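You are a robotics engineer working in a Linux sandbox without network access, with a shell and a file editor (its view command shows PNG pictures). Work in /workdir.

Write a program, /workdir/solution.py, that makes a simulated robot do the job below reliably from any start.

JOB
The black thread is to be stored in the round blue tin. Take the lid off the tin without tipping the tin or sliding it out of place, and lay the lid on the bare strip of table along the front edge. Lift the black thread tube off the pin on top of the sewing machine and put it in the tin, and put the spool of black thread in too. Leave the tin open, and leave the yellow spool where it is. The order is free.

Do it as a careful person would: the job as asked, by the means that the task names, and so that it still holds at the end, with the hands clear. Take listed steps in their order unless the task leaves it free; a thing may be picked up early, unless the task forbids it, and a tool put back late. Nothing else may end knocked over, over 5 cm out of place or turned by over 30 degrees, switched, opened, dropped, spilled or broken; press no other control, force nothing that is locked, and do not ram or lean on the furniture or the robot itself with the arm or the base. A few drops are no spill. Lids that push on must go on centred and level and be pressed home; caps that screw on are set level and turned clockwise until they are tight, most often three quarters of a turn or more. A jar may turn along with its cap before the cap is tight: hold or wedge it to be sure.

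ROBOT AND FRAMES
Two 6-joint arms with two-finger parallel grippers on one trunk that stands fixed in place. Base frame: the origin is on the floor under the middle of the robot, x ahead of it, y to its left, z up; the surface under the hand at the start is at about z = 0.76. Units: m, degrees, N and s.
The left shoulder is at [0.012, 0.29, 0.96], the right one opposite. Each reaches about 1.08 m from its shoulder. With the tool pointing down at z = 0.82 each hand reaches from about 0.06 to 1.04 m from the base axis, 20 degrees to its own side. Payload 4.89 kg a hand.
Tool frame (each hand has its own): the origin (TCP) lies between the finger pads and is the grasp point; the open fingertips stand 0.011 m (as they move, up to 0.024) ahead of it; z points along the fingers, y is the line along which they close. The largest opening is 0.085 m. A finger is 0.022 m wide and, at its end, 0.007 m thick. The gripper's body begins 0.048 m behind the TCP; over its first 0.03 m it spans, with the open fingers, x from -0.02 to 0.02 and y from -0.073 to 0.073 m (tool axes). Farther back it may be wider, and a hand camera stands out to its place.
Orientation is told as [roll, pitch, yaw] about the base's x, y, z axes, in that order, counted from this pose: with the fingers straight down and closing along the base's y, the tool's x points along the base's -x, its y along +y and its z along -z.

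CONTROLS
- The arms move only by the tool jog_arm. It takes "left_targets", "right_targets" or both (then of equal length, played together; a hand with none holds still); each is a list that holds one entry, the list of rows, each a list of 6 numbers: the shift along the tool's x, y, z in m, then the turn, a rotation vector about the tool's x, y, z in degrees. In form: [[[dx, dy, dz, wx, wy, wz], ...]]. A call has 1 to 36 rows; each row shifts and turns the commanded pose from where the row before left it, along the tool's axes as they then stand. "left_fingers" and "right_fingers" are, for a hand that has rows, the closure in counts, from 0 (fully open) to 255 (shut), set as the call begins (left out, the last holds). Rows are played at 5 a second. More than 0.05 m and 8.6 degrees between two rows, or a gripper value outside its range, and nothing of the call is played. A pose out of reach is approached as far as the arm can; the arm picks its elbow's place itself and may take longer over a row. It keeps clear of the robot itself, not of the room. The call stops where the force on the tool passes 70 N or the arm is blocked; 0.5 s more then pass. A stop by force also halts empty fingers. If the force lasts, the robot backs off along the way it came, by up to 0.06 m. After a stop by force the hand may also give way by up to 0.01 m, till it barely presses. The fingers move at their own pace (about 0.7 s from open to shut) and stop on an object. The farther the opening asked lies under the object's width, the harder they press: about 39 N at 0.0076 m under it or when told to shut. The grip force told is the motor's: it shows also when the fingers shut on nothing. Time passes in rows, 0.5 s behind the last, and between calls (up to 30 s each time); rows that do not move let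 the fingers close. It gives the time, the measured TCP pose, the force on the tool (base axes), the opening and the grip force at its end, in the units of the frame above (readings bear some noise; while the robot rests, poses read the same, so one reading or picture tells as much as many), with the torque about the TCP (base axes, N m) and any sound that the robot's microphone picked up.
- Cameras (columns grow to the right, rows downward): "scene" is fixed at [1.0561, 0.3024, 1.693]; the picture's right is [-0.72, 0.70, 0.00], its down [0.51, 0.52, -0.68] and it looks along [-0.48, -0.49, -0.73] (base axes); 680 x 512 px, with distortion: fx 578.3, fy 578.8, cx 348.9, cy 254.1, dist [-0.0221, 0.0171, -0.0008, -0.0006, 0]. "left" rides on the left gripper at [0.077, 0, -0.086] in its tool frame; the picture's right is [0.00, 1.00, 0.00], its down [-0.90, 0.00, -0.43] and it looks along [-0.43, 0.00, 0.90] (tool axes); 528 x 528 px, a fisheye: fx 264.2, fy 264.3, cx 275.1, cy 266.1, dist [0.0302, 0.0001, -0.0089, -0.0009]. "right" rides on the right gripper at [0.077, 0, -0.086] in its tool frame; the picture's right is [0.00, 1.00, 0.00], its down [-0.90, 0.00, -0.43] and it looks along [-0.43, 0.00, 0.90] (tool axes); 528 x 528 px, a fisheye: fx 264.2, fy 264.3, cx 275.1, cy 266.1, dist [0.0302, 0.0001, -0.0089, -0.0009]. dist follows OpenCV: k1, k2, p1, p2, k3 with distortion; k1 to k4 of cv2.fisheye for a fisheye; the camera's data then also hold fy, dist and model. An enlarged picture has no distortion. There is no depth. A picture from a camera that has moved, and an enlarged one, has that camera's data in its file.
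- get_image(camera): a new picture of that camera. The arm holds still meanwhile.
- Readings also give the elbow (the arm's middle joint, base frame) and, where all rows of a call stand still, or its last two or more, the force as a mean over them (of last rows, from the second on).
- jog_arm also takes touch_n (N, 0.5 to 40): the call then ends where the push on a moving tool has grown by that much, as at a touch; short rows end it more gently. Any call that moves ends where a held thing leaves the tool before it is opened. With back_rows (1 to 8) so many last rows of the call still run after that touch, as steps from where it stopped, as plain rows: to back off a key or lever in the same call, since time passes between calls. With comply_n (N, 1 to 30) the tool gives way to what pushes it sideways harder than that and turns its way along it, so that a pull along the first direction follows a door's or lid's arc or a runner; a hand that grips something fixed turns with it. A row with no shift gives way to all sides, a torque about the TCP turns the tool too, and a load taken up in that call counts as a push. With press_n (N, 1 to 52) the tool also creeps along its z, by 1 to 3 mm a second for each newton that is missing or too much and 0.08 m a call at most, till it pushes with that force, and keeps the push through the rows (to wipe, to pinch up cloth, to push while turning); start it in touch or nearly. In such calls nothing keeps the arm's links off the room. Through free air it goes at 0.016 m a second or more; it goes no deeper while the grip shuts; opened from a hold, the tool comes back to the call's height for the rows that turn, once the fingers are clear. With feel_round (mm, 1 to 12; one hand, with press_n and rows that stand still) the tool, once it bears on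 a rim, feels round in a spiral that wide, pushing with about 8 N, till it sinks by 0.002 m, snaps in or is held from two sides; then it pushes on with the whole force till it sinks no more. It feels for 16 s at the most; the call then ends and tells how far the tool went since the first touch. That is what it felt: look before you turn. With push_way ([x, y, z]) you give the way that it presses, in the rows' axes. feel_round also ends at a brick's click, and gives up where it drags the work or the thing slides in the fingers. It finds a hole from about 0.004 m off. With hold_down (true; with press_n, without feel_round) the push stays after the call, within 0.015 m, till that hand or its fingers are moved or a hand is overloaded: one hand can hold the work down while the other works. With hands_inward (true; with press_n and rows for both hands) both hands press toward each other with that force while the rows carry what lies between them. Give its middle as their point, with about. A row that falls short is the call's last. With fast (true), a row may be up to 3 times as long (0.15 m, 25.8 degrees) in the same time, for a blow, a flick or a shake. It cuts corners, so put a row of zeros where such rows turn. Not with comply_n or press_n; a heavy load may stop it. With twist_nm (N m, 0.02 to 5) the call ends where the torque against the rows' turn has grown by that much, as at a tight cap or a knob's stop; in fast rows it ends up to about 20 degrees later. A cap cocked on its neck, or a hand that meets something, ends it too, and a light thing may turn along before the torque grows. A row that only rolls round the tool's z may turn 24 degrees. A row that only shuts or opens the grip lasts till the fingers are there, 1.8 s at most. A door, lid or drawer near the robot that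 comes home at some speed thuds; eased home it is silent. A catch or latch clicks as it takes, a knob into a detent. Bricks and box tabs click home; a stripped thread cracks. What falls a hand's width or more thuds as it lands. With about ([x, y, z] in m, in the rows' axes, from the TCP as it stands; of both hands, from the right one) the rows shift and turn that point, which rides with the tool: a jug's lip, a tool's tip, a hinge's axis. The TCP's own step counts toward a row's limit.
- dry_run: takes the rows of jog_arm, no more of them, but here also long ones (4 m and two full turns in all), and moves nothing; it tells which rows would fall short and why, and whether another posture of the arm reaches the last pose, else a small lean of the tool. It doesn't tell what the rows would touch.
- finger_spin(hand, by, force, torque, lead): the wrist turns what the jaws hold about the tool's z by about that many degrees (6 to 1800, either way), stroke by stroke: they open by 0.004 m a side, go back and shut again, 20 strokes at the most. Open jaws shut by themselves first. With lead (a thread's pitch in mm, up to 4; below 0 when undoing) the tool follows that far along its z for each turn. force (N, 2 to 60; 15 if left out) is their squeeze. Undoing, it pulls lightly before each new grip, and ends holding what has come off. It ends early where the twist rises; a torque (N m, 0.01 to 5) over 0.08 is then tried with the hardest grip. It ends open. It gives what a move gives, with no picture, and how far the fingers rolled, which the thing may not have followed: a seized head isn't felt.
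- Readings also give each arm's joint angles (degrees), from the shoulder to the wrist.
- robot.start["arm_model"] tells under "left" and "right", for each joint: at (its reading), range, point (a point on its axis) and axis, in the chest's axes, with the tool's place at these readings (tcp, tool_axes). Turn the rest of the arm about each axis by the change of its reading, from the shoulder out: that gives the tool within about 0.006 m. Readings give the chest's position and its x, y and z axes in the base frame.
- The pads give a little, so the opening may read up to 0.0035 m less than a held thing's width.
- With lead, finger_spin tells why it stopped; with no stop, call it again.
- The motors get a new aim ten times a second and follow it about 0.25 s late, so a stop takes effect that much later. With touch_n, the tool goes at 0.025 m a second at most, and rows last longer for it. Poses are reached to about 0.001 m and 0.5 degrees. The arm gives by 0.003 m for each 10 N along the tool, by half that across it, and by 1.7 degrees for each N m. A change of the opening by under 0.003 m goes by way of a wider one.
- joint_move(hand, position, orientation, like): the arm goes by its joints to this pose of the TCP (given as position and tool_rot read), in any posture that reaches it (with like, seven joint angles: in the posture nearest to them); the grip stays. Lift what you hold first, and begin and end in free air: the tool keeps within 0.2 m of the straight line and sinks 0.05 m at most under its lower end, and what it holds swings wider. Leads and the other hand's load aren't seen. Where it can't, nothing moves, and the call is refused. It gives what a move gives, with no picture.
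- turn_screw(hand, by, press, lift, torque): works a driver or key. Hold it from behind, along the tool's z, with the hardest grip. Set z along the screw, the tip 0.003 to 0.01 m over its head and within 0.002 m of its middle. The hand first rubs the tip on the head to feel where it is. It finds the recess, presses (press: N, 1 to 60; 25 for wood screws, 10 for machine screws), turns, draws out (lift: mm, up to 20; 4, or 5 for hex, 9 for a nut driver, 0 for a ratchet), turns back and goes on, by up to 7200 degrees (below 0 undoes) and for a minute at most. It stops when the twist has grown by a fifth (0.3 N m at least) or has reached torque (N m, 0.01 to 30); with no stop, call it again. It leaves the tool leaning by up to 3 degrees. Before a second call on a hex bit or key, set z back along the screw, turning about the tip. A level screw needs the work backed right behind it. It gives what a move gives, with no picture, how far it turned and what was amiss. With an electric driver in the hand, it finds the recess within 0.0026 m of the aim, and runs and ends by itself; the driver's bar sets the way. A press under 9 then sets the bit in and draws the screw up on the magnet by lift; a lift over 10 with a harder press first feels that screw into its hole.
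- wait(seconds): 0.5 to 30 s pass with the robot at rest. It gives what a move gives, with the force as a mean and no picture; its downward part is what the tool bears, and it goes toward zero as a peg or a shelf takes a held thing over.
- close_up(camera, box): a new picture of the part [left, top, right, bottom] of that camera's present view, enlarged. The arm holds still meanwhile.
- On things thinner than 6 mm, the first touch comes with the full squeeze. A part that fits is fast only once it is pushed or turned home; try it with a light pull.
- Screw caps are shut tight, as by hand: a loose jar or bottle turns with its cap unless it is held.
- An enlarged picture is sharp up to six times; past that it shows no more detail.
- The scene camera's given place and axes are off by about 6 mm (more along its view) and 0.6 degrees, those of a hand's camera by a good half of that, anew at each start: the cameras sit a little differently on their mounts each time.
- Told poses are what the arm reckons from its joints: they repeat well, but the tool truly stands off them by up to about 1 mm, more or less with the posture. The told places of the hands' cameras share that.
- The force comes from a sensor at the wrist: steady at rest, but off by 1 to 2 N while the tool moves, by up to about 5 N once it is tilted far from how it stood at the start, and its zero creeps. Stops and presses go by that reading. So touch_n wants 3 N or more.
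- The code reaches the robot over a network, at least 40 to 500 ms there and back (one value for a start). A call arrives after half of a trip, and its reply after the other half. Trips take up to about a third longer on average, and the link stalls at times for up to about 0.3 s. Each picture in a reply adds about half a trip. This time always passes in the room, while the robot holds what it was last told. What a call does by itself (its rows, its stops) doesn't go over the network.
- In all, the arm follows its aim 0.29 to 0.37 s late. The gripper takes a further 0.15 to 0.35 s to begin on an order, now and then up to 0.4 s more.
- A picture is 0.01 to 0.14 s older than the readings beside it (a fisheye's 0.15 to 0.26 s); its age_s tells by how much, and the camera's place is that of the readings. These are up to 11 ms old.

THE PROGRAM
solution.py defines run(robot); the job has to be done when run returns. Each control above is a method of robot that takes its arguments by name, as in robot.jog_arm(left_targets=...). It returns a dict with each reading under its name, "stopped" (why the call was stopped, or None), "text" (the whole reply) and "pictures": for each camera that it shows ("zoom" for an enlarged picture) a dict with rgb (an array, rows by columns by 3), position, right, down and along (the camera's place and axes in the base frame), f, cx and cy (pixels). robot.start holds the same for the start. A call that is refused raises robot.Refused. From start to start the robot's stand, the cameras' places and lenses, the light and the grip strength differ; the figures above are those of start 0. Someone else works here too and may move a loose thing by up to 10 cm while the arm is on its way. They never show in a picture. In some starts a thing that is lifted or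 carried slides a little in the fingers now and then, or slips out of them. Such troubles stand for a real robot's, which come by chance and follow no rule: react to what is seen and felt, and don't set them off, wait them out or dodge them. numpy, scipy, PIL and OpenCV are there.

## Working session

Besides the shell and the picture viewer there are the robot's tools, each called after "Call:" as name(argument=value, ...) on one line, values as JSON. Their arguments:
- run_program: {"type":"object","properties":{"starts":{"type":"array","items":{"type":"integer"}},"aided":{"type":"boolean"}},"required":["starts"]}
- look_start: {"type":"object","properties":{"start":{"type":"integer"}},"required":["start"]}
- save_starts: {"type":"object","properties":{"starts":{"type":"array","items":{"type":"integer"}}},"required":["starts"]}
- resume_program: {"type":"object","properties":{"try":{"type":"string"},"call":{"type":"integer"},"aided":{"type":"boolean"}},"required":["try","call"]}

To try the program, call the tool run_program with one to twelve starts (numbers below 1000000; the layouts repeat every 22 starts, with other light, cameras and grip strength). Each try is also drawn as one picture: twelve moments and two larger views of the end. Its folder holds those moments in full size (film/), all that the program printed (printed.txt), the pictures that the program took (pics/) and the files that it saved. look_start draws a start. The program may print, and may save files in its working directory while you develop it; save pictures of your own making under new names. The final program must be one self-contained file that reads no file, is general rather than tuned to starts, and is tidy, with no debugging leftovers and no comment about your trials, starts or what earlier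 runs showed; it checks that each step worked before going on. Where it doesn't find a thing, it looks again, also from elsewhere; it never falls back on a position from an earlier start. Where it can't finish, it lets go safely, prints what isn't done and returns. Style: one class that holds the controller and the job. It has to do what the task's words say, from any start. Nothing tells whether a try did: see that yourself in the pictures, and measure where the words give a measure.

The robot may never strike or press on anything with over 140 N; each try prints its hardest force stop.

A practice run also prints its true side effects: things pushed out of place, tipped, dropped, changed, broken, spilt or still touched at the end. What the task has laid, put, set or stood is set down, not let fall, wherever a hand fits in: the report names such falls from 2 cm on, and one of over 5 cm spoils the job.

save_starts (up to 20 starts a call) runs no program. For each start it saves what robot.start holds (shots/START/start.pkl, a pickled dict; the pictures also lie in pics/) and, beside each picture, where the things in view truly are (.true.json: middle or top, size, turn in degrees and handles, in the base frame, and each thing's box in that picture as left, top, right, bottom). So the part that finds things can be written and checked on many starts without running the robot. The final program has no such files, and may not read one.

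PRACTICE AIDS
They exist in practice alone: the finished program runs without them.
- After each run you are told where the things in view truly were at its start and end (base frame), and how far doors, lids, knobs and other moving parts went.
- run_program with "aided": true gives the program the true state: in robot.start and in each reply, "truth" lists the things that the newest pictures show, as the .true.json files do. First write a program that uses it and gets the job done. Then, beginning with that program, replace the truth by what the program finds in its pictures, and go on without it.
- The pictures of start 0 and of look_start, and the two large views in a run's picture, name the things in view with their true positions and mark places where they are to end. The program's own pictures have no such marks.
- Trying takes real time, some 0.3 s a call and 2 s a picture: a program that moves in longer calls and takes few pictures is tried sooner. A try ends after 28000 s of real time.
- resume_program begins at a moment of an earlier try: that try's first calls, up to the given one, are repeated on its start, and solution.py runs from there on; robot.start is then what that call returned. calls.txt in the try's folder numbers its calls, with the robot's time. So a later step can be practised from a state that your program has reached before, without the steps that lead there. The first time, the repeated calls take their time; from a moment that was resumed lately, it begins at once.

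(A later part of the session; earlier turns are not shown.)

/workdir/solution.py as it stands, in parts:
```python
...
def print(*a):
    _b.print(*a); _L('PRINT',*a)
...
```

```bash
cd /workdir && wc -l dev/main.py && sed -n 1,400p dev/main.py
```

```text
791 dev/main.py
"""Store the black thread in the round blue tin.

The right hand does the work and sees with its own camera; the left hand stands aside.
It lays the lid on the bare front strip, then sets the thread tube and the black spool into the tin.
Everything is looked at again just before it is gripped, and once more after it has been let go.
"""
from functools import partial
from itertools import product

import cv2
import numpy as np
from scipy import ndimage, optimize
from scipy.spatial.transform import Rotation

UP = np.array([0.0, 0.0, 1.0])
TABLE = 0.76
ATTEMPTS = 3

# The hand.
CAMERA = np.array([0.077, 0.0, -0.086])  # in the tool frame
FULL_OPENING = 0.0853
FINGERTIPS = 0.024  # ahead of the TCP when nearly shut
HAND_ROW = 0.1  # the hand shows in its own camera from this far (radians) below the picture's middle
OPEN_BY = 0.024  # over a reel's width, on the way to it
STANDOFF = 0.06  # short of a grip, for the close look
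EMPTY = 0.007  # fingers that close this far hold nothing
MAX_YAW = 115
TOUCH = 4.0
MAX_ROWS = 36
TRAVEL = TABLE + 0.16  # TCP height at which the hand and its load clear the tin
LEFT_ASIDE = np.array([0.35, 0.55, 1.15])
LOOKOUTS = np.array([(x, y, TABLE + 0.36) for x in (0.38, 0.62) for y in (-0.55, -0.35, -0.15, 0.05, 0.25)])

# Round things, told by the circle of their upper edge; the skirt hangs below that circle.
LID = dict(radius=0.0994, skirt=0.0145)
TIN = dict(radius=0.098, skirt=0.0)
TIN_HEIGHT = 0.085
TIN_FLOOR = TABLE + 0.004
LID_HEIGHT = 0.034
LID_WEIGHT = 1.6
KNOB_WIDTH = 0.021
KNOB_GRIP = 0.029  # TCP over the lid's upper edge with the shut fingertips just clear of the lid
RIM_SPOKES = 120

# Reels of thread, as stacks of cylinders: (from, to along the axis, radius, is it black).
# A black patch is taken for a reel if the two overlap by more than match.
TUBE = dict(name="thread tube", width=0.013, length=0.056, match=0.73,
            parts=[(-0.028, -0.025, 0.005, 0), (-0.025, 0.025, 0.0064, 1), (0.025, 0.028, 0.005, 0)])
SPOOL = dict(name="black spool", width=0.028, length=0.043, match=0.66,
             parts=[(-0.0215, -0.016, 0.014, 0), (-0.016, 0.016, 0.012, 1), (0.016, 0.0215, 0.014, 0)])
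MATCH_ON_PIN = 0.86

# The map of the room on which top views are drawn.
CELL = 0.004
GRID = np.stack(np.meshgrid(np.arange(0.2, 1.25, CELL), np.arange(-0.9, 0.8, CELL), indexing="ij"), -1)


# ---------------------------------------------------------------- geometry

def unit(vectors):
    return vectors / np.linalg.norm(vectors, axis=-1, keepdims=True)


def at(place, height):
    """The point over a place, or the points over an array of places, at that height."""
    place = np.asarray(place, float)[..., :2]
    return np.concatenate([place, np.full(place.shape[:-1] + (1,), height)], -1)


def apart(one, other):
    """Distance in the plane of the table."""
    return np.linalg.norm(np.asarray(one)[..., :2] - np.asarray(other)[..., :2], axis=-1)


def first_found(results):
    return next((result for result in results if result is not None), None)


def tool_axes(yaw=0.0, lean=0.0):
    """Fingers down, swung forward by lean and then turned about the vertical by yaw (degrees)."""
    return Rotation.from_euler("yz", [-lean, yaw], degrees=True).as_matrix() @ np.diag([-1.0, 1.0, -1.0])


def turn_between(one, other):
    """The angle between two orientations, in degrees."""
    return np.degrees(Rotation.from_matrix(one.T @ other).magnitude())


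def spokes(axis, count):
    """Unit vectors all round an axis."""
    first = unit(np.cross(axis, [1.0, 0.0, 0.0] if abs(axis[0]) < 0.8 else [0.0, 1.0, 0.0]))
    angles = np.linspace(0, 2 * np.pi, count, endpoint=False)[:, None]
    return np.cos(angles) * first + np.sin(angles) * np.cross(axis, first)


# ---------------------------------------------------------------- the fisheye camera

def view_of(picture):
    """A hand camera's picture as the camera's data and a few colour layers."""
    rgb = cv2.GaussianBlur(picture["rgb"].astype(np.float32), (0, 0), 0.7)
    red, green, blue = rgb.transpose(2, 0, 1)
    total = red + green + blue + 20
    return dict(position=np.array(picture["position"]),
                axes=np.column_stack([picture[key] for key in ("right", "down", "along")]),
                focal=np.array([picture["f"], picture["fy"]]),
                middle=np.array([picture["cx"], picture["cy"]]),
                lens=np.append(picture["dist"][::-1], 1.0),
                blue=(blue - red) / total,
                yellow=(green - blue) / total,
                light=2 * rgb.max(2) - rgb.min(2))


def remounted(view, mount):
    """The view with the camera shifted and turned on its mount."""
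    return dict(view, position=view["position"] + view["axes"] @ mount[:3],
                axes=view["axes"] @ Rotation.from_rotvec(mount[3:]).as_matrix())


def project(view, points):
    local = (points - view["position"]) @ view["axes"]
    side = np.hypot(local[..., 0], local[..., 1]) + 1e-12
    angle = np.arctan2(side, local[..., 2])
    bent = angle * np.polyval(view["lens"], np.minimum(angle, 1.5) ** 2)
    return local[..., :2] * (bent / side)[..., None] * view["focal"] + view["middle"]


def rays(view, pixels):
    flat = (np.asarray(pixels) - view["middle"]) / view["focal"]
    angle = bent = np.linalg.norm(flat, axis=-1, keepdims=True) + 1e-12
    for _ in range(5):
        angle = bent / np.polyval(view["lens"], angle ** 2)
    return np.concatenate([flat / bent * np.sin(angle), np.cos(angle)], -1) @ view["axes"].T


def on_plane(view, pixels, point, normal=UP):
    ways = rays(view, pixels)
    return view["position"] + ways * ((point - view["position"]) @ normal / (ways @ normal))[..., None]


def sample(view, layer, points):
    """A colour layer's values where a two-dimensional array of points shows in the view."""
    pixels = project(view, points).astype(np.float32)
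    return cv2.remap(view[layer], pixels[..., 0], pixels[..., 1], cv2.INTER_LINEAR)


def top_view(view, layer, height):
    return sample(view, layer, at(GRID, height))


# ---------------------------------------------------------------- finding the lid and the tin

def best_disc(mask, radius):
    """Where on the map a disc of that radius stands out best: (contrast, place)."""
    reach = int((radius + 0.02) / CELL)
    distance = np.hypot(*np.mgrid[-reach:reach + 1, -reach:reach + 1]) * CELL
    inside, around = distance < radius, (distance >= radius) & (distance < radius + 0.02)
    contrast = cv2.filter2D(mask.astype(np.float32), -1, inside / inside.sum() - around / around.sum())
    return contrast.max(), GRID[np.unravel_index(contrast.argmax(), contrast.shape)]


def spot_lid(view, heights):
    """The rough centre of the lid, a blue disc at one of these heights, or None."""
    found = [best_disc(top_view(view, "blue", height) > 0.1, LID["radius"]) + (height,) for height in heights]
    contrast, place, height = max(found, key=lambda disc: disc[0])
    return at(place, height) if contrast > 0.55 else None


def spot_tin(view):
    """The rough centre of the open tin's rim, a grey disc, or None."""
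    blue = top_view(view, "blue", TABLE + TIN_HEIGHT)
    contrast, place = best_disc((blue > -0.11) & (blue < 0.15), TIN["radius"])
    return at(place, TABLE + TIN_HEIGHT) if contrast > 0.45 else None


def rim_pixels(view, shape, centre, axis, span):
    """Pixels of the edges that lie within span of a round thing's expected outline."""
    out = spokes(axis, RIM_SPOKES)
    rim = centre + out * shape["radius"]
    skirt_shows = np.sum((view["position"] - rim) * out, 1) > 0
    rim -= np.outer(skirt_shows, axis * shape["skirt"])
    steps = np.arange(-span, span, 0.0004)
    points = rim[:, None] + out[:, None] * steps[:, None]
    fall = -ndimage.gaussian_filter1d(sample(view, "blue", points), 3, axis=1, order=1, mode="nearest")
    best = fall.argmax(1)
    sharp = (fall.max(1) > 0.013) & (best > 2) & (best < len(steps) - 3)
    return project(view, points[np.arange(RIM_SPOKES), best][sharp])


def rim_errors(view, pixels, shape, centre, axis):
    """How far outside the round thing's outline these pixels' rays pass."""
    levels = (centre, centre - axis * shape["skirt"])
    gaps = [np.linalg.norm(on_plane(view, pixels, level, axis) - level, axis=-1) for level in levels]
    return np.minimum(*gaps) - shape["radius"]


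def rim_shows(views, shape, centre, axis):
    """Whether every view has edges along a good part of the outline."""
    errors = [rim_errors(view, rim_pixels(view, shape, centre, axis, 0.005), shape, centre, axis) for view in views]
    return min(np.sum(np.abs(error) < 0.0015) for error in errors) > 0.35 * RIM_SPOKES


def fit_rim(views, shape, centre, axis=UP, freedoms=2):
    """Fit x and y (2 freedoms), also z (3) or also the tilt (5): (centre, axis), or None."""
    def posed(change):
        change = np.pad(change, (0, 5 - freedoms))
        return centre + change[:3], unit(axis + np.append(change[3:], 0) / shape["radius"])

    def errors(change):
        return np.concatenate([rim_errors(view, edge, shape, *posed(change)) for view, edge in zip(views, edges)]
                              + [0.02 * change])

    for span in (0.025, 0.015, 0.008, 0.005):
        edges = [rim_pixels(view, shape, centre, axis, span) for view in views]
        fit = optimize.least_squares(errors, np.zeros(freedoms), loss="cauchy", f_scale=span / 10, x_scale=0.001)
        centre, axis = posed(fit.x)
    return (centre, axis) if rim_shows(views, shape, centre, axis) else None


def fit_mount(views, centres):
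    """How the camera sits on its mount, from the closed lid seen from several sides: (mount, lid's centre)."""
    def errors(guess):
        lid = at(guess[6:], centres[0][2])
        gaps = [rim_errors(remounted(view, guess[:6]), edge, LID, lid, UP) for view, edge in zip(views, edges)]
        return np.concatenate(gaps + [guess[:3] * 0.1, guess[3:6] * 0.08])

    edges = [rim_pixels(view, LID, centre, UP, 0.015) for view, centre in zip(views, centres)]
    guess = np.append(np.zeros(6), np.mean(centres, 0)[:2])
    for scale in (0.003, 0.0004):
        guess = optimize.least_squares(errors, guess, loss="cauchy", f_scale=scale, x_scale=0.001).x
    return guess[:6], at(guess[6:], centres[0][2])


# ---------------------------------------------------------------- finding the rest

def bare_table(view):
    """The map's cells where the view shows plain wood, like most of what is warm in colour."""
    near = apart(GRID, view["position"]) < 1.4 * (view["position"][2] - TABLE)
    warmth, yellow = -top_view(view, "blue", TABLE), top_view(view, "yellow", TABLE)
    wood = near & (warmth > 0.6 * np.percentile(warmth[near], 85))
    return wood & (np.abs(yellow - np.median(yellow[wood])) < 0.09)


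def lid_places(bare, tin, margin):
    """Places on the map where the lid would lie along the table's front edge, that far from everything else."""
    room = ndimage.distance_transform_edt(ndimage.median_filter(bare, 3) & (apart(GRID, tin) > TIN["radius"])) * CELL
    fronts = np.where(room > 0.02, GRID[..., 0], np.inf).min(0) - 0.02
    edge = np.median(fronts[np.isfinite(fronts)])
    return GRID[(room > LID["radius"] + margin) & (GRID[..., 0] < edge + LID["radius"] + 0.05 - margin)]


def spot_yellow(view, near):
    """The rough place of the yellow spool if it stands close to another place, or None."""
    close = apart(GRID, near) < 0.12
    yellow = top_view(view, "yellow", TABLE + SPOOL["length"] / 2)[close]
    thread = yellow > np.percentile(yellow, 70) + 0.09
    return np.median(GRID[close][thread], 0) if thread.sum() > 5 else None


def floor_only(view, tin):
    """The view with all but the tin's floor blanked, so that its dark wall doesn't run into the thread."""
    outline = project(view, at(tin, TIN_FLOOR) + spokes(UP, 60) * (TIN["radius"] - 0.006))
    floor = cv2.fillPoly(np.zeros(view["light"].shape, np.uint8), [np.int32(outline)], 1) > 0
    return dict(view, light=np.where(floor, view["light"], np.median(view["light"][floor])))


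def black_patches(view, wanted):
    """Compact patches much darker than what is round them: (corner, blackness in a window, centroid, area)."""
    light, patches = view["light"], []
    hand_row = view["middle"][1] + HAND_ROW * view["focal"][1]
    for level in np.geomspace(20, 260, 13):
        count, labels, stats, centroids = cv2.connectedComponentsWithStats((light < level).astype(np.uint8))
        for label in range(1, count):
            left, top, width, height, area = stats[label]
            if area < 40 or max(width, height) > 130 or min(left, top) < 6:
                continue
            if centroids[label][1] > hand_row or not wanted(centroids[label], area):
                continue
            window = np.s_[top - 6:top + height + 6, left - 6:left + width + 6]
            away = ndimage.distance_transform_edt(labels[window] != label)
            inner, outer = np.median(light[window][away == 0]), np.median(light[window][(away > 2) & (away < 5)])
            if outer > 1.8 * inner and 0.2 < (level - inner) / (outer - inner) < 0.65:
                blackness = np.clip(1.5 - 2 * (light[window] - inner) / (outer - inner), 0, 1) * (away < 2)
                patches.append((np.array([left - 6, top - 6]), blackness, centroids[label], area))
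    return patches


def overlap(view, patch, reel, centre, axis):
    """How well the thread of a reel in that pose covers a black patch, from 0 to 1."""
    corner, blackness = patch[:2]
    fine, pad = 3, 8
    blackness = np.pad(blackness, pad)
    canvas = np.zeros(np.multiply(blackness.shape, fine), np.uint8)
    ring, eye = spokes(axis, 16), (view["position"] - centre) @ axis
    for low, high, radius, black in sorted(reel["parts"], key=lambda part: -max(part[0] - eye, eye - part[1])):
        pixels = project(view, centre + np.vstack([axis * low + ring * radius, axis * high + ring * radius]))
        hull = cv2.convexHull(np.int32(((pixels - corner + pad + 0.5) * fine - 0.5) * 16))
        cv2.fillConvexPoly(canvas, hull, 255 * black, cv2.LINE_8, 4)
    drawn = cv2.resize(canvas, blackness.shape[::-1], interpolation=cv2.INTER_AREA) / 255
    return np.minimum(drawn, blackness).sum() / np.maximum(drawn, blackness).sum()


def match_reel(view, patch, reel, posed, steps):
    """Vary a pose, posed(change), till it covers the patch best: (overlap, centre, axis)."""
    def cost(change):
        return -overlap(view, patch, reel, *posed(change * steps))

    simplex = np.vstack([np.zeros(len(steps)), np.eye(len(steps))])
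    fit = optimize.minimize(cost, simplex[0], method="Nelder-Mead",
                            options=dict(initial_simplex=simplex, xatol=0.03, fatol=0.003, maxfev=120))
    return (-fit.fun, *posed(fit.x * steps))


def resting_matches(view, patch, reel):
    """The reel matched to a patch as standing, and as lying in each of three directions."""
    corner, blackness, centroid, _ = patch
    standing = on_plane(view, centroid, UP * (TABLE + reel["length"] / 2))
    standing += unit(at(standing - view["position"], 0)) * reel["width"] / 3
    matches = [match_reel(view, patch, reel, lambda change: (standing + at(change, 0), UP), np.full(2, 0.003))]
    lying = on_plane(view, centroid, UP * (TABLE + reel["width"] / 2))
    outline = on_plane(view, np.argwhere(blackness > 0.5)[:, ::-1] + corner, lying)[:, :2]
    along = np.linalg.eigh(np.cov(outline.T))[1][:, 1]
    for heading in np.arctan2(along[1], along[0]) + np.radians([0, 60, 120]):
        matches.append(match_reel(view, patch, reel, lambda change: (
            lying + at(change, 0), at([np.cos(heading + change[2]), np.sin(heading + change[2])], 0)),
            np.array([0.002, 0.002, 0.25])))
    return matches


def spot_resting(view, reel, near, radius):
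    """The reel as it rests on the table or in the tin, within radius of a place: (centre, axis), or None."""
    def wanted(pixel, area):
        point = on_plane(view, pixel, UP * TABLE)
        size = area * (np.linalg.norm(point - view["position"]) / view["focal"][0]) ** 2
        return (rays(view, pixel)[2] < -0.3 and apart(point, near) < radius
                and 0.08 < size / (reel["width"] * reel["length"]) < 2.2)

    matches = [match for patch in black_patches(view, wanted) for match in resting_matches(view, patch, reel)]
    score, centre, axis = max(matches, key=lambda match: match[0], default=(0, None, None))
    return (centre, axis) if score > reel["match"] else None


def spot_on_pin(view, near, radius):
    """The centre of the tube as it stands high above the table, within radius of a point, or None."""
    def by_size(pixel, area):
        low, high, thread_radius, _ = TUBE["parts"][1]
        distance = view["focal"][0] * np.sqrt((high - low) * 2 * thread_radius / area)
        return view["position"] + rays(view, pixel) * distance

    def wanted(point):
        return np.linalg.norm(point - near) < radius and point[2] > TABLE + 0.12

    matches = []
    for patch in black_patches(view, lambda pixel, area: wanted(by_size(pixel, area))):
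        point, way = by_size(*patch[2:]), rays(view, patch[2])
        frame = np.vstack([spokes(way, 4)[:2], way])
        matches.append(match_reel(view, patch, TUBE, lambda change: (point + change @ frame, UP),
                                  np.array([0.001, 0.001, 0.008])))
    score, centre, _ = max(matches, key=lambda match: match[0], default=(0, None, None))
    return centre if score > MATCH_ON_PIN and wanted(centre) else None


# ---------------------------------------------------------------- choosing a grip

def hand_outline(opening):
    """Points on the fingers, their links, the gripper's body and the camera, in the tool frame."""
    half = opening / 2
    levels = [(-0.011, 0.011, half + 0.008, 0.022), (-0.013, 0.013, half + 0.016, -0.012),
              (-0.02, 0.02, half + 0.032, -0.035), (-0.02, 0.02, max(half + 0.032, 0.065), -0.055),
              (-0.04, 0.04, 0.065, -0.08), (0.055, 0.1, 0.025, -0.062)]
    return np.array([(x, y, z) for back, front, side, z in levels
                     for x in np.linspace(back, front, 3) for y in np.linspace(-side, side, 9)])


def cylinder(place, radius, top):
    """An upright obstacle, as a function that tells how far points are from it."""
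    return lambda points: np.maximum(apart(points, place) - radius, points[..., 2] - top)


def overhang(front, underside):
    """An obstacle that takes up everything behind and above."""
    return lambda points: np.maximum(front - points[..., 0], underside - points[..., 2])


def choose_grip(reel, centre, axis, obstacles, present):
    """The grip with most room on the way in and little turn from the present axes: (position, axes, width)."""
    stands = axis[2] > 0.5
    heading = np.degrees(np.arctan2(axis[1], axis[0]))
    yaws = np.arange(-180, 181, 15) if stands else heading + np.arange(-270, 271, 90)
    grips = []
    for yaw, lean, slide in product(yaws[np.abs(yaws) < MAX_YAW], (0, 20, 35), (0, -0.007, 0.007)):
        axes = tool_axes(yaw, lean)
        endwise = abs(axes[:, 1] @ axis) > 0.5
        width = reel["length" if endwise else "width"]
        height = TABLE + FINGERTIPS + (0.006 if stands else 0.0035 if lean else 0.0015)
        position = at(centre + axes[:, 0] * slide, height)
        way_in = position - np.outer(np.linspace(0, 0.12, 9), axes[:, 2])
        points = way_in[:, None] + hand_outline(width + OPEN_BY) @ axes.T
        room = min(obstacle(points).min() for obstacle in obstacles)
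        awkward = 0.006 * endwise + 0.0002 * lean + 0.5 * abs(slide) + 0.00003 * turn_between(axes, present)
        grips.append((min(room, 0.012) - awkward, position, axes, width))
```

```bash
cd /workdir && sed -n '401,$p' dev/main.py
```

```text
    return max(grips, key=lambda grip: grip[0])[1:]


# ---------------------------------------------------------------- the controller and the job

class ThreadStower:
    """Steps that go wrong raise RuntimeError; they are then begun anew, with a fresh look."""

    def __init__(self, robot):
        self.robot = robot
        self.state = robot.start
        self.mount = None
        self.bare = np.zeros(GRID.shape[:2], bool)
        self.tin = None  # the centre of its rim
        self.pin = None
        self.held = None  # the name of what is in the fingers
        self.last_at = {}  # where each thing was last seen or held
        self.misses = []  # places where a reel was seen from afar, but not in the close look
        self.handled = {}  # for each thing that has been gripped, what the hand last did with it

    # Moving.

    def pose(self, hand="right"):
        turn = Rotation.from_euler("xyz", self.state[hand + "_tool_rot"], degrees=True)
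        return np.array(self.state[hand + "_position"]), turn.as_matrix() @ tool_axes()

    def play(self, rows, hand="right", **options):
        """Play rows and watch the load; tells why they were stopped, if they were."""
        for first in range(0, len(rows), MAX_ROWS):
            self.state = self.robot.jog_arm(**{hand + "_targets": [rows[first:first + MAX_ROWS]]}, **options)
            if self.held:
                self.last_at[self.held] = self.pose()[0]
                if self.state["right_opening"] < EMPTY:
                    raise RuntimeError(f"the {self.held} slipped out of the fingers")
            if self.state["stopped"]:
                break
        return self.state["stopped"]

    def rows_to(self, position, axes, step, eased, hand="right"):
        """Rows along the straight line to a pose, none longer than step; the wrist never turns by way of its back."""
        start, start_axes = self.pose(hand)
        home = Rotation.from_matrix(tool_axes())
        ends = Rotation.from_matrix([start_axes, start_axes if axes is None else axes])
        first, last = (ends * home.inv()).as_rotvec()
        count = max(np.linalg.norm(position - start) / step, np.degrees(np.linalg.norm(last - first)) / 7.5)
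        shares = np.linspace(0, 1, int(count * (np.pi / 2 if eased else 1)) + 2)
        if eased:
            shares = np.append(np.sin(shares * np.pi / 2) ** 2, 1)
        turns = Rotation.from_rotvec(first + np.outer(shares, last - first)) * home
        shifts = turns[:-1].inv().apply(np.outer(np.diff(shares), position - start))
        return np.hstack([shifts, np.degrees((turns[:-1].inv() * turns[1:]).as_rotvec())]).tolist()

    def move(self, position, axes=None, step=0.04, within=0.008, hand="right"):
        """Go to a pose through free air."""
        stopped = self.play(self.rows_to(position, axes, step, True, hand), hand)
        if stopped or np.linalg.norm(self.pose(hand)[0] - position) > within:
            raise RuntimeError(stopped or "a pose is out of reach")

    def feel(self, position, axes=None, step=0.004):
        """Go slowly toward a pose till something is touched; tells how far short of it the tool is."""
        self.play(self.rows_to(position, axes, step, False), touch_n=TOUCH)
        return np.linalg.norm(self.pose()[0] - position)

    def set_down(self, position, axes):
        """Lower the load till it rests at about that pose, and let go; tells whether it got there.

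        A first touch may be only the edge of a tilted load, so the hand feels on till it sinks no more.
        """
        below = position - UP * 0.008
        short = self.feel(below, axes)
        if short > 0.045:
            return False
        for _ in range(6):
            before, short = short, self.feel(below, axes, step=0.002)
            if before - short < 0.001:
                break
        if short > 0.025:
            return False
        self.release(self.held)
        return True

    def rise(self, height, step=0.03):
        position = self.pose()[0]
        if position[2] < height:
            self.move(at(position, height), step=step)

    def back_out(self):
        """Draw the hand back along its fingers to travelling height."""
        position, axes = self.pose()
        if position[2] < TRAVEL - 0.005:
            self.move(position + axes[:, 2] * (TRAVEL - position[2]) / axes[2, 2], step=0.02)

    def open_to(self, opening):
        self.held = None
        self.play([[0.0] * 6], right_fingers=int(np.clip(255 * (1 - opening / FULL_OPENING), 0, 255)))

    def grip(self, name, width):
        self.open_to(0)
        if not EMPTY < self.state["right_opening"] < width + 0.004:
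            self.open_to(width + OPEN_BY)
            raise RuntimeError(f"the fingers didn't close on the {name}")
        self.held = name
        self.handled[name] = "held"

    def release(self, name):
        self.handled[name] = "set down"
        self.open_to(self.state["right_opening"] + 0.018)

    def weigh(self):
        self.state = self.robot.wait(seconds=0.6)
        return -self.state["right_mean force"][2]

    def let_go(self):
        """Set down whatever the fingers still hold, and draw the hand back."""
        holding, self.held = self.held, None
        self.play([[0.0] * 6] * 3)
        if holding and self.state["right_opening"] > EMPTY:
            self.feel(at(self.pose()[0], TABLE + FINGERTIPS))
            self.release(holding)
        position, axes = self.pose()
        way = max(0.07, (TRAVEL - position[2]) / max(-axes[2, 2], 0.7))
        self.play(self.rows_to(position - axes[:, 2] * way, None, 0.02, True))

    # Looking.

    def look(self, camera=None, axes=tool_axes()):
        """A view from where the camera is, or from as near to a place as the arm takes it."""
        if camera is not None:
            self.move(camera - axes @ CAMERA, axes, within=np.inf)
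        view = view_of(self.robot.get_image(camera="right")["pictures"]["right"])
        return view if self.mount is None else remounted(view, self.mount)

    def survey(self, near):
        """Views of the table: from over a place, then from one lookout after another."""
        yield self.look(np.clip(at(near, 0), LOOKOUTS.min(0), LOOKOUTS.max(0)))
        for lookout in LOOKOUTS[np.argsort(apart(LOOKOUTS, near))]:
            yield self.look(lookout, tool_axes(lean=15))

    def calibrate(self):
        """Find the closed tin, and learn from three views of its lid how the camera sits on its mount."""
        heights = [TABLE + TIN_HEIGHT + 0.0005]
        lid = first_found(spot_lid(view, heights) for view in self.survey(self.pose()[0]))
        if lid is None:
            raise RuntimeError("the tin is not to be seen")
        views = [self.look(at(lid, TABLE + height), tool_axes(yaw))
                 for height, yaw in ((0.36, 70), (0.32, 0), (0.3, -70))]
        centres = [spot_lid(view, heights) for view in views]
        if any(centre is None for centre in centres):
            raise RuntimeError("the tin is no longer where it was")
        mount, lid = fit_mount(views, centres)
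        views = [remounted(view, mount) for view in views]
        if np.linalg.norm(mount[:3]) > 0.015 or not rim_shows(views, LID, lid, UP):
            raise RuntimeError("the views of the tin don't agree")
        self.mount, self.tin, self.last_at["lid"] = mount, at(lid, TABLE + TIN_HEIGHT), lid
        self.bare = np.any([bare_table(view) for view in views], 0)

    def find_lid(self):
        """The lid on the tin, on the table or leaning: the centre of its upper edge and its axis."""
        heights = TABLE + np.linspace(LID["skirt"], TIN_HEIGHT, 3)
        for view in self.survey(self.last_at["lid"]):
            rough = spot_lid(view, heights)
            if rough is None:
                continue
            views = [self.look(at(rough + [-0.03, side, 0], TABLE + 0.33)) for side in (0.08, -0.08)]
            lid = first_found(fit_rim(views, LID, on_plane(views[0], project(views[0], rough), UP * height), freedoms=5)
                              for height in sorted(heights, key=lambda height: abs(height - rough[2])))
            if lid and lid[1][2] > np.cos(np.radians(8)) and np.abs(heights[[0, -1]] - lid[0][2]).min() < 0.005:
                lid = fit_rim(views, LID, lid[0], freedoms=3) or (lid[0], UP)  # level on the table or on the tin
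            if lid:
                self.last_at["lid"] = lid[0]
                return lid
        raise RuntimeError("the lid is not to be seen")

    def find_tin(self):
        for view in self.survey(self.tin):
            rough = spot_tin(view)
            if rough is None:
                continue
            if apart(rough, view["position"]) > 0.04:
                view = self.look(at(rough, TABLE + 0.33))
            rim = fit_rim([view], TIN, rough)
            if rim:
                self.tin = rim[0]
                return
        raise RuntimeError("the open tin is not to be seen")

    def find_on_pin(self):
        """The tube's centre if it stands on the sewing machine, else None."""
        ahead = at(self.tin + [0.4, 0, 0], TABLE + 0.2)
        for side, height in ((0, 0.29), (-0.15, 0.32), (0.15, 0.32)):
            far = spot_on_pin(self.look(at(self.tin + [0.08, side, 0], TABLE + height), tool_axes(lean=65)), ahead, 0.3)
            if far is not None:
                near = first_found(spot_on_pin(self.look(far + [-0.2, 0, above], tool_axes(lean=75)), far, 0.05)
                                   for above in (0.055, 0.08))
                if near is not None:
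                    return near
        return None

    def misses_at(self, place):
        return sum(apart(place, miss) < 0.02 for miss in self.misses)

    def find_on_table(self, reel):
        """The reel's centre and axis as it rests outside the tin."""
        for view in self.survey(self.last_at.get(reel["name"], self.tin)):
            found = spot_resting(view, reel, view["position"], 0.35)
            if found and apart(found[0], self.tin) > TIN["radius"] and self.misses_at(found[0]) < 2:
                return found
        self.misses.clear()
        raise RuntimeError(f"the {reel['name']} is not to be seen")

    # The lid.

    def choose_lid_place(self):
        """A place on the bare strip, beside the tin if there is room."""
        wish = self.tin - [0, 0.26, 0]
        for view in self.survey(wish):
            self.bare |= bare_table(view)
            places = lid_places(self.bare, self.tin, 0.015)
            if len(places):
                return places[apart(places, places[apart(places, wish).argmin()]) < 0.04].mean(0)
        raise RuntimeError("there is no room for the lid")

    def lay_lid(self):
        centre, axis = self.find_lid()
        if axis[2] == 1 and abs(centre[2] - self.tin[2]) < 0.005:
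            self.tin = at(centre, self.tin[2])
        place = self.choose_lid_place()
        axes = Rotation.from_rotvec(np.cross(UP, axis)).as_matrix() @ tool_axes()
        self.open_to(0.05)
        self.move(at(centre, TRAVEL + 0.03), axes)
        self.move(centre + axis * (KNOB_GRIP + 0.05), axes)
        seen = fit_rim([self.look()], LID, centre, axis)
        if not seen or apart(seen[0], centre) > 0.01:
            raise RuntimeError("the lid is no longer where it was")
        knob = seen[0] + axis * KNOB_GRIP
        self.move(knob + axis * 0.04, axes)
        empty = self.weigh()
        if self.feel(knob, axes) > 0.008:
            raise RuntimeError("something is in the way over the lid")
        self.grip("lid", KNOB_WIDTH)
        self.rise(knob[2] + 0.012, step=0.003)
        if self.weigh() - empty > LID_WEIGHT + 1.5:
            raise RuntimeError("the tin comes up with the lid")
        self.rise(TRAVEL + 0.1 * np.linalg.norm(axis[:2]), step=0.02)
        self.move(at(place, TRAVEL), tool_axes(), step=0.03)
        down = at(place, TABLE + LID["skirt"] + KNOB_GRIP)
        self.move(down + UP * 0.04, tool_axes(), step=0.025)
        if not self.set_down(down, tool_axes()):
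            raise RuntimeError("the lid came down on something")
        self.rise(TRAVEL)

    def lid_is_laid(self):
        if "lid" not in self.handled:
            return False
        centre, _ = self.find_lid()
        flat = centre[2] < TABLE + LID["skirt"] + 0.005
        return flat and np.any(apart(lid_places(self.bare, self.tin, 0), centre) < CELL)

    # The thread.

    def take_from_pin(self, tube):
        axes = tool_axes(lean=75)
        position = tube + UP * 0.006 - axes[:, 2] * 0.008
        self.open_to(0.05)
        self.move(position - axes[:, 2] * 0.05, axes, step=0.025)
        if self.feel(position, axes) > 0.004:
            raise RuntimeError("something is in the way of the thread tube")
        self.pin = tube
        self.grip(TUBE["name"], TUBE["width"])
        self.move(position + UP * (TUBE["length"] + 0.008), axes, step=0.012)
        self.move(self.pose()[0] - [0.15, 0, 0], axes)

    def approach(self, position, axes, width):
        """Bring the open fingers to just short of a grip."""
        self.back_out()
        self.open_to(width + OPEN_BY)
        over = position + axes[:, 2] * (TRAVEL - position[2]) / axes[2, 2]
        self.move(over - [0.1, 0, 0], axes)  # short of anything that stands behind the place
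        if self.feel(over, axes) > 0.008 or self.feel(position - axes[:, 2] * STANDOFF, axes) > 0.008:
            raise RuntimeError("something is in the hand's way")

    def take_from_table(self, reel):
        """Go for the reel, and choose the grip anew after a close look, till the two agree."""
        obstacles = [cylinder(self.tin, TIN["radius"], self.tin[2]),
                     cylinder(self.last_at["lid"], LID["radius"], TABLE + LID_HEIGHT)]
        if self.pin is not None:
            obstacles.append(overhang(self.pin[0] - 0.04, self.pin[2] - 0.1))
        seen = self.find_on_table(reel)
        position, axes, width = choose_grip(reel, *seen, obstacles, tool_axes())
        for _ in range(4):
            self.approach(position, axes, width)
            view = self.look()
            close, yellow = spot_resting(view, reel, position, 0.12), spot_yellow(view, position)
            if not close:  # it has been moved; or, if it is seen there again, it merges with a dark ground
                self.misses.append(position)
                if self.misses_at(position) == 1:
                    raise RuntimeError(f"the {reel['name']} isn't where it was seen")
            if yellow is not None:
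                obstacles.append(cylinder(yellow, SPOOL["width"] / 2 + 0.005, TABLE + SPOOL["length"]))
            seen, first_position, first_axes = close or seen, position, axes
            position, axes, width = choose_grip(reel, *seen, obstacles, axes)
            if apart(position, first_position) < 0.01 and turn_between(axes, first_axes) < 16:
                break
        else:
            raise RuntimeError(f"the {reel['name']} doesn't stay put")
        self.open_to(width + OPEN_BY)
        self.move(position - axes[:, 2] * STANDOFF, axes)
        if self.feel(position, axes) > 0.005:
            raise RuntimeError(f"something is in the way of the {reel['name']}")
        self.grip(reel["name"], width)
        self.back_out()

    def set_in_tin(self, reel):
        """Set the held reel on the tin's floor, off centre and away from what is there already."""
        inside = [place for name, place in self.last_at.items()
                  if name != reel["name"] and apart(place, self.tin) < TIN["radius"]]
        axes = max((tool_axes(yaw) for yaw in range(-90, 91, 30)), key=lambda axes: sum(
            apart(self.tin - axes[:, 0] * 0.035, place) for place in inside))
        for _ in range(4):
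            spot = self.tin - axes[:, 0] * 0.035
            self.move(at(spot, TRAVEL), axes, step=0.03)
            rim = fit_rim([self.look()], TIN, self.tin)
            in_place = rim and apart(rim[0], self.tin) < 0.006
            done = in_place and self.set_down(at(spot, TIN_FLOOR + FINGERTIPS + 0.002), axes)
            self.rise(TRAVEL, step=0.02)
            if done:
                return
            self.find_tin()
        raise RuntimeError(f"the {reel['name']} can't be got into the tin")

    def store(self, reel):
        self.find_tin()
        tube = self.find_on_pin() if reel is TUBE else None
        if tube is None:
            self.take_from_table(reel)
        else:
            self.take_from_pin(tube)
        self.set_in_tin(reel)

    def is_stored(self, reel):
        if reel["name"] not in self.handled:
            return False
        self.find_tin()
        for shift in ([-0.075, 0, 0], [0, -0.075, 0], [0.075, 0, 0], [0, 0.075, 0]):
            view = floor_only(self.look(at(self.tin + shift, TRAVEL - CAMERA[2])), self.tin)
            found = spot_resting(view, reel, self.tin, TIN["radius"] + 0.01)
            if found:
                self.last_at[reel["name"]] = found[0]
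                return True
        return False

    # The job.

    def attempt(self, action):
        """The action's result, or None after letting go if it went wrong."""
        try:
            return action()
        except (RuntimeError, self.robot.Refused) as trouble:
            print(f"Trouble: {trouble}.")
            self.let_go()
            return None

    def achieve(self, step, is_done):
        for _ in range(ATTEMPTS):
            if self.attempt(is_done):
                return True
            self.attempt(step)
        return bool(self.attempt(is_done))

    def run(self):
        steps = {"lid": (self.lay_lid, self.lid_is_laid)}
        for reel in (TUBE, SPOOL):
            steps[reel["name"]] = (partial(self.store, reel), partial(self.is_stored, reel))
        self.attempt(partial(self.move, LEFT_ASIDE, hand="left"))
        undone = list(steps)
        if self.achieve(self.calibrate, lambda: self.tin is not None):
            for _ in range(2):  # the second round finds what has come undone, and does it again
                undone = [name for name, step in steps.items() if not self.achieve(*step)]
        self.attempt(partial(self.rise, TABLE + 0.3))
        for name in steps:
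            place = "on the front strip" if name == "lid" else "in the tin"
            if name in undone:
                print(f"Not done: the {name} is not {place}.")
            elif self.handled[name] == "set down":
                print(f"Done: the {name} is set down {place}.")
            else:
                print(f"Not as asked: the {name} is {place}, but it fell there.")


def run(robot):
    ThreadStower(robot).run()
```

```bash
cd /workdir && python - <<'E'
import ast,re
src=open('dev/main.py').read()
t=ast.parse(src)
names=[]
for n in t.body:
    if isinstance(n,ast.Assign):
        names+= [x.id for x in n.targets if isinstance(x,ast.Name)]
    elif isinstance(n,ast.FunctionDef): names.append(n.name)
    elif isinstance(n,ast.ClassDef):
        names+= [m.name for m in n.body if isinstance(m,ast.FunctionDef)]
for n in names:
    if len(re.findall(r'\b'+n+r'\b',src))<2: print('unused',n)
E
awk 'length>120' dev/main.py; grep -nE "open\(|truth|pickle|savefig|imwrite" dev/main.py; cp dev/main.py solution.py; cmp dev/main.py solution.py && md5sum solution.py
```

```text
unused __init__
76bbf6e5169f08d8a205ffae3d2d6e44  solution.py
```

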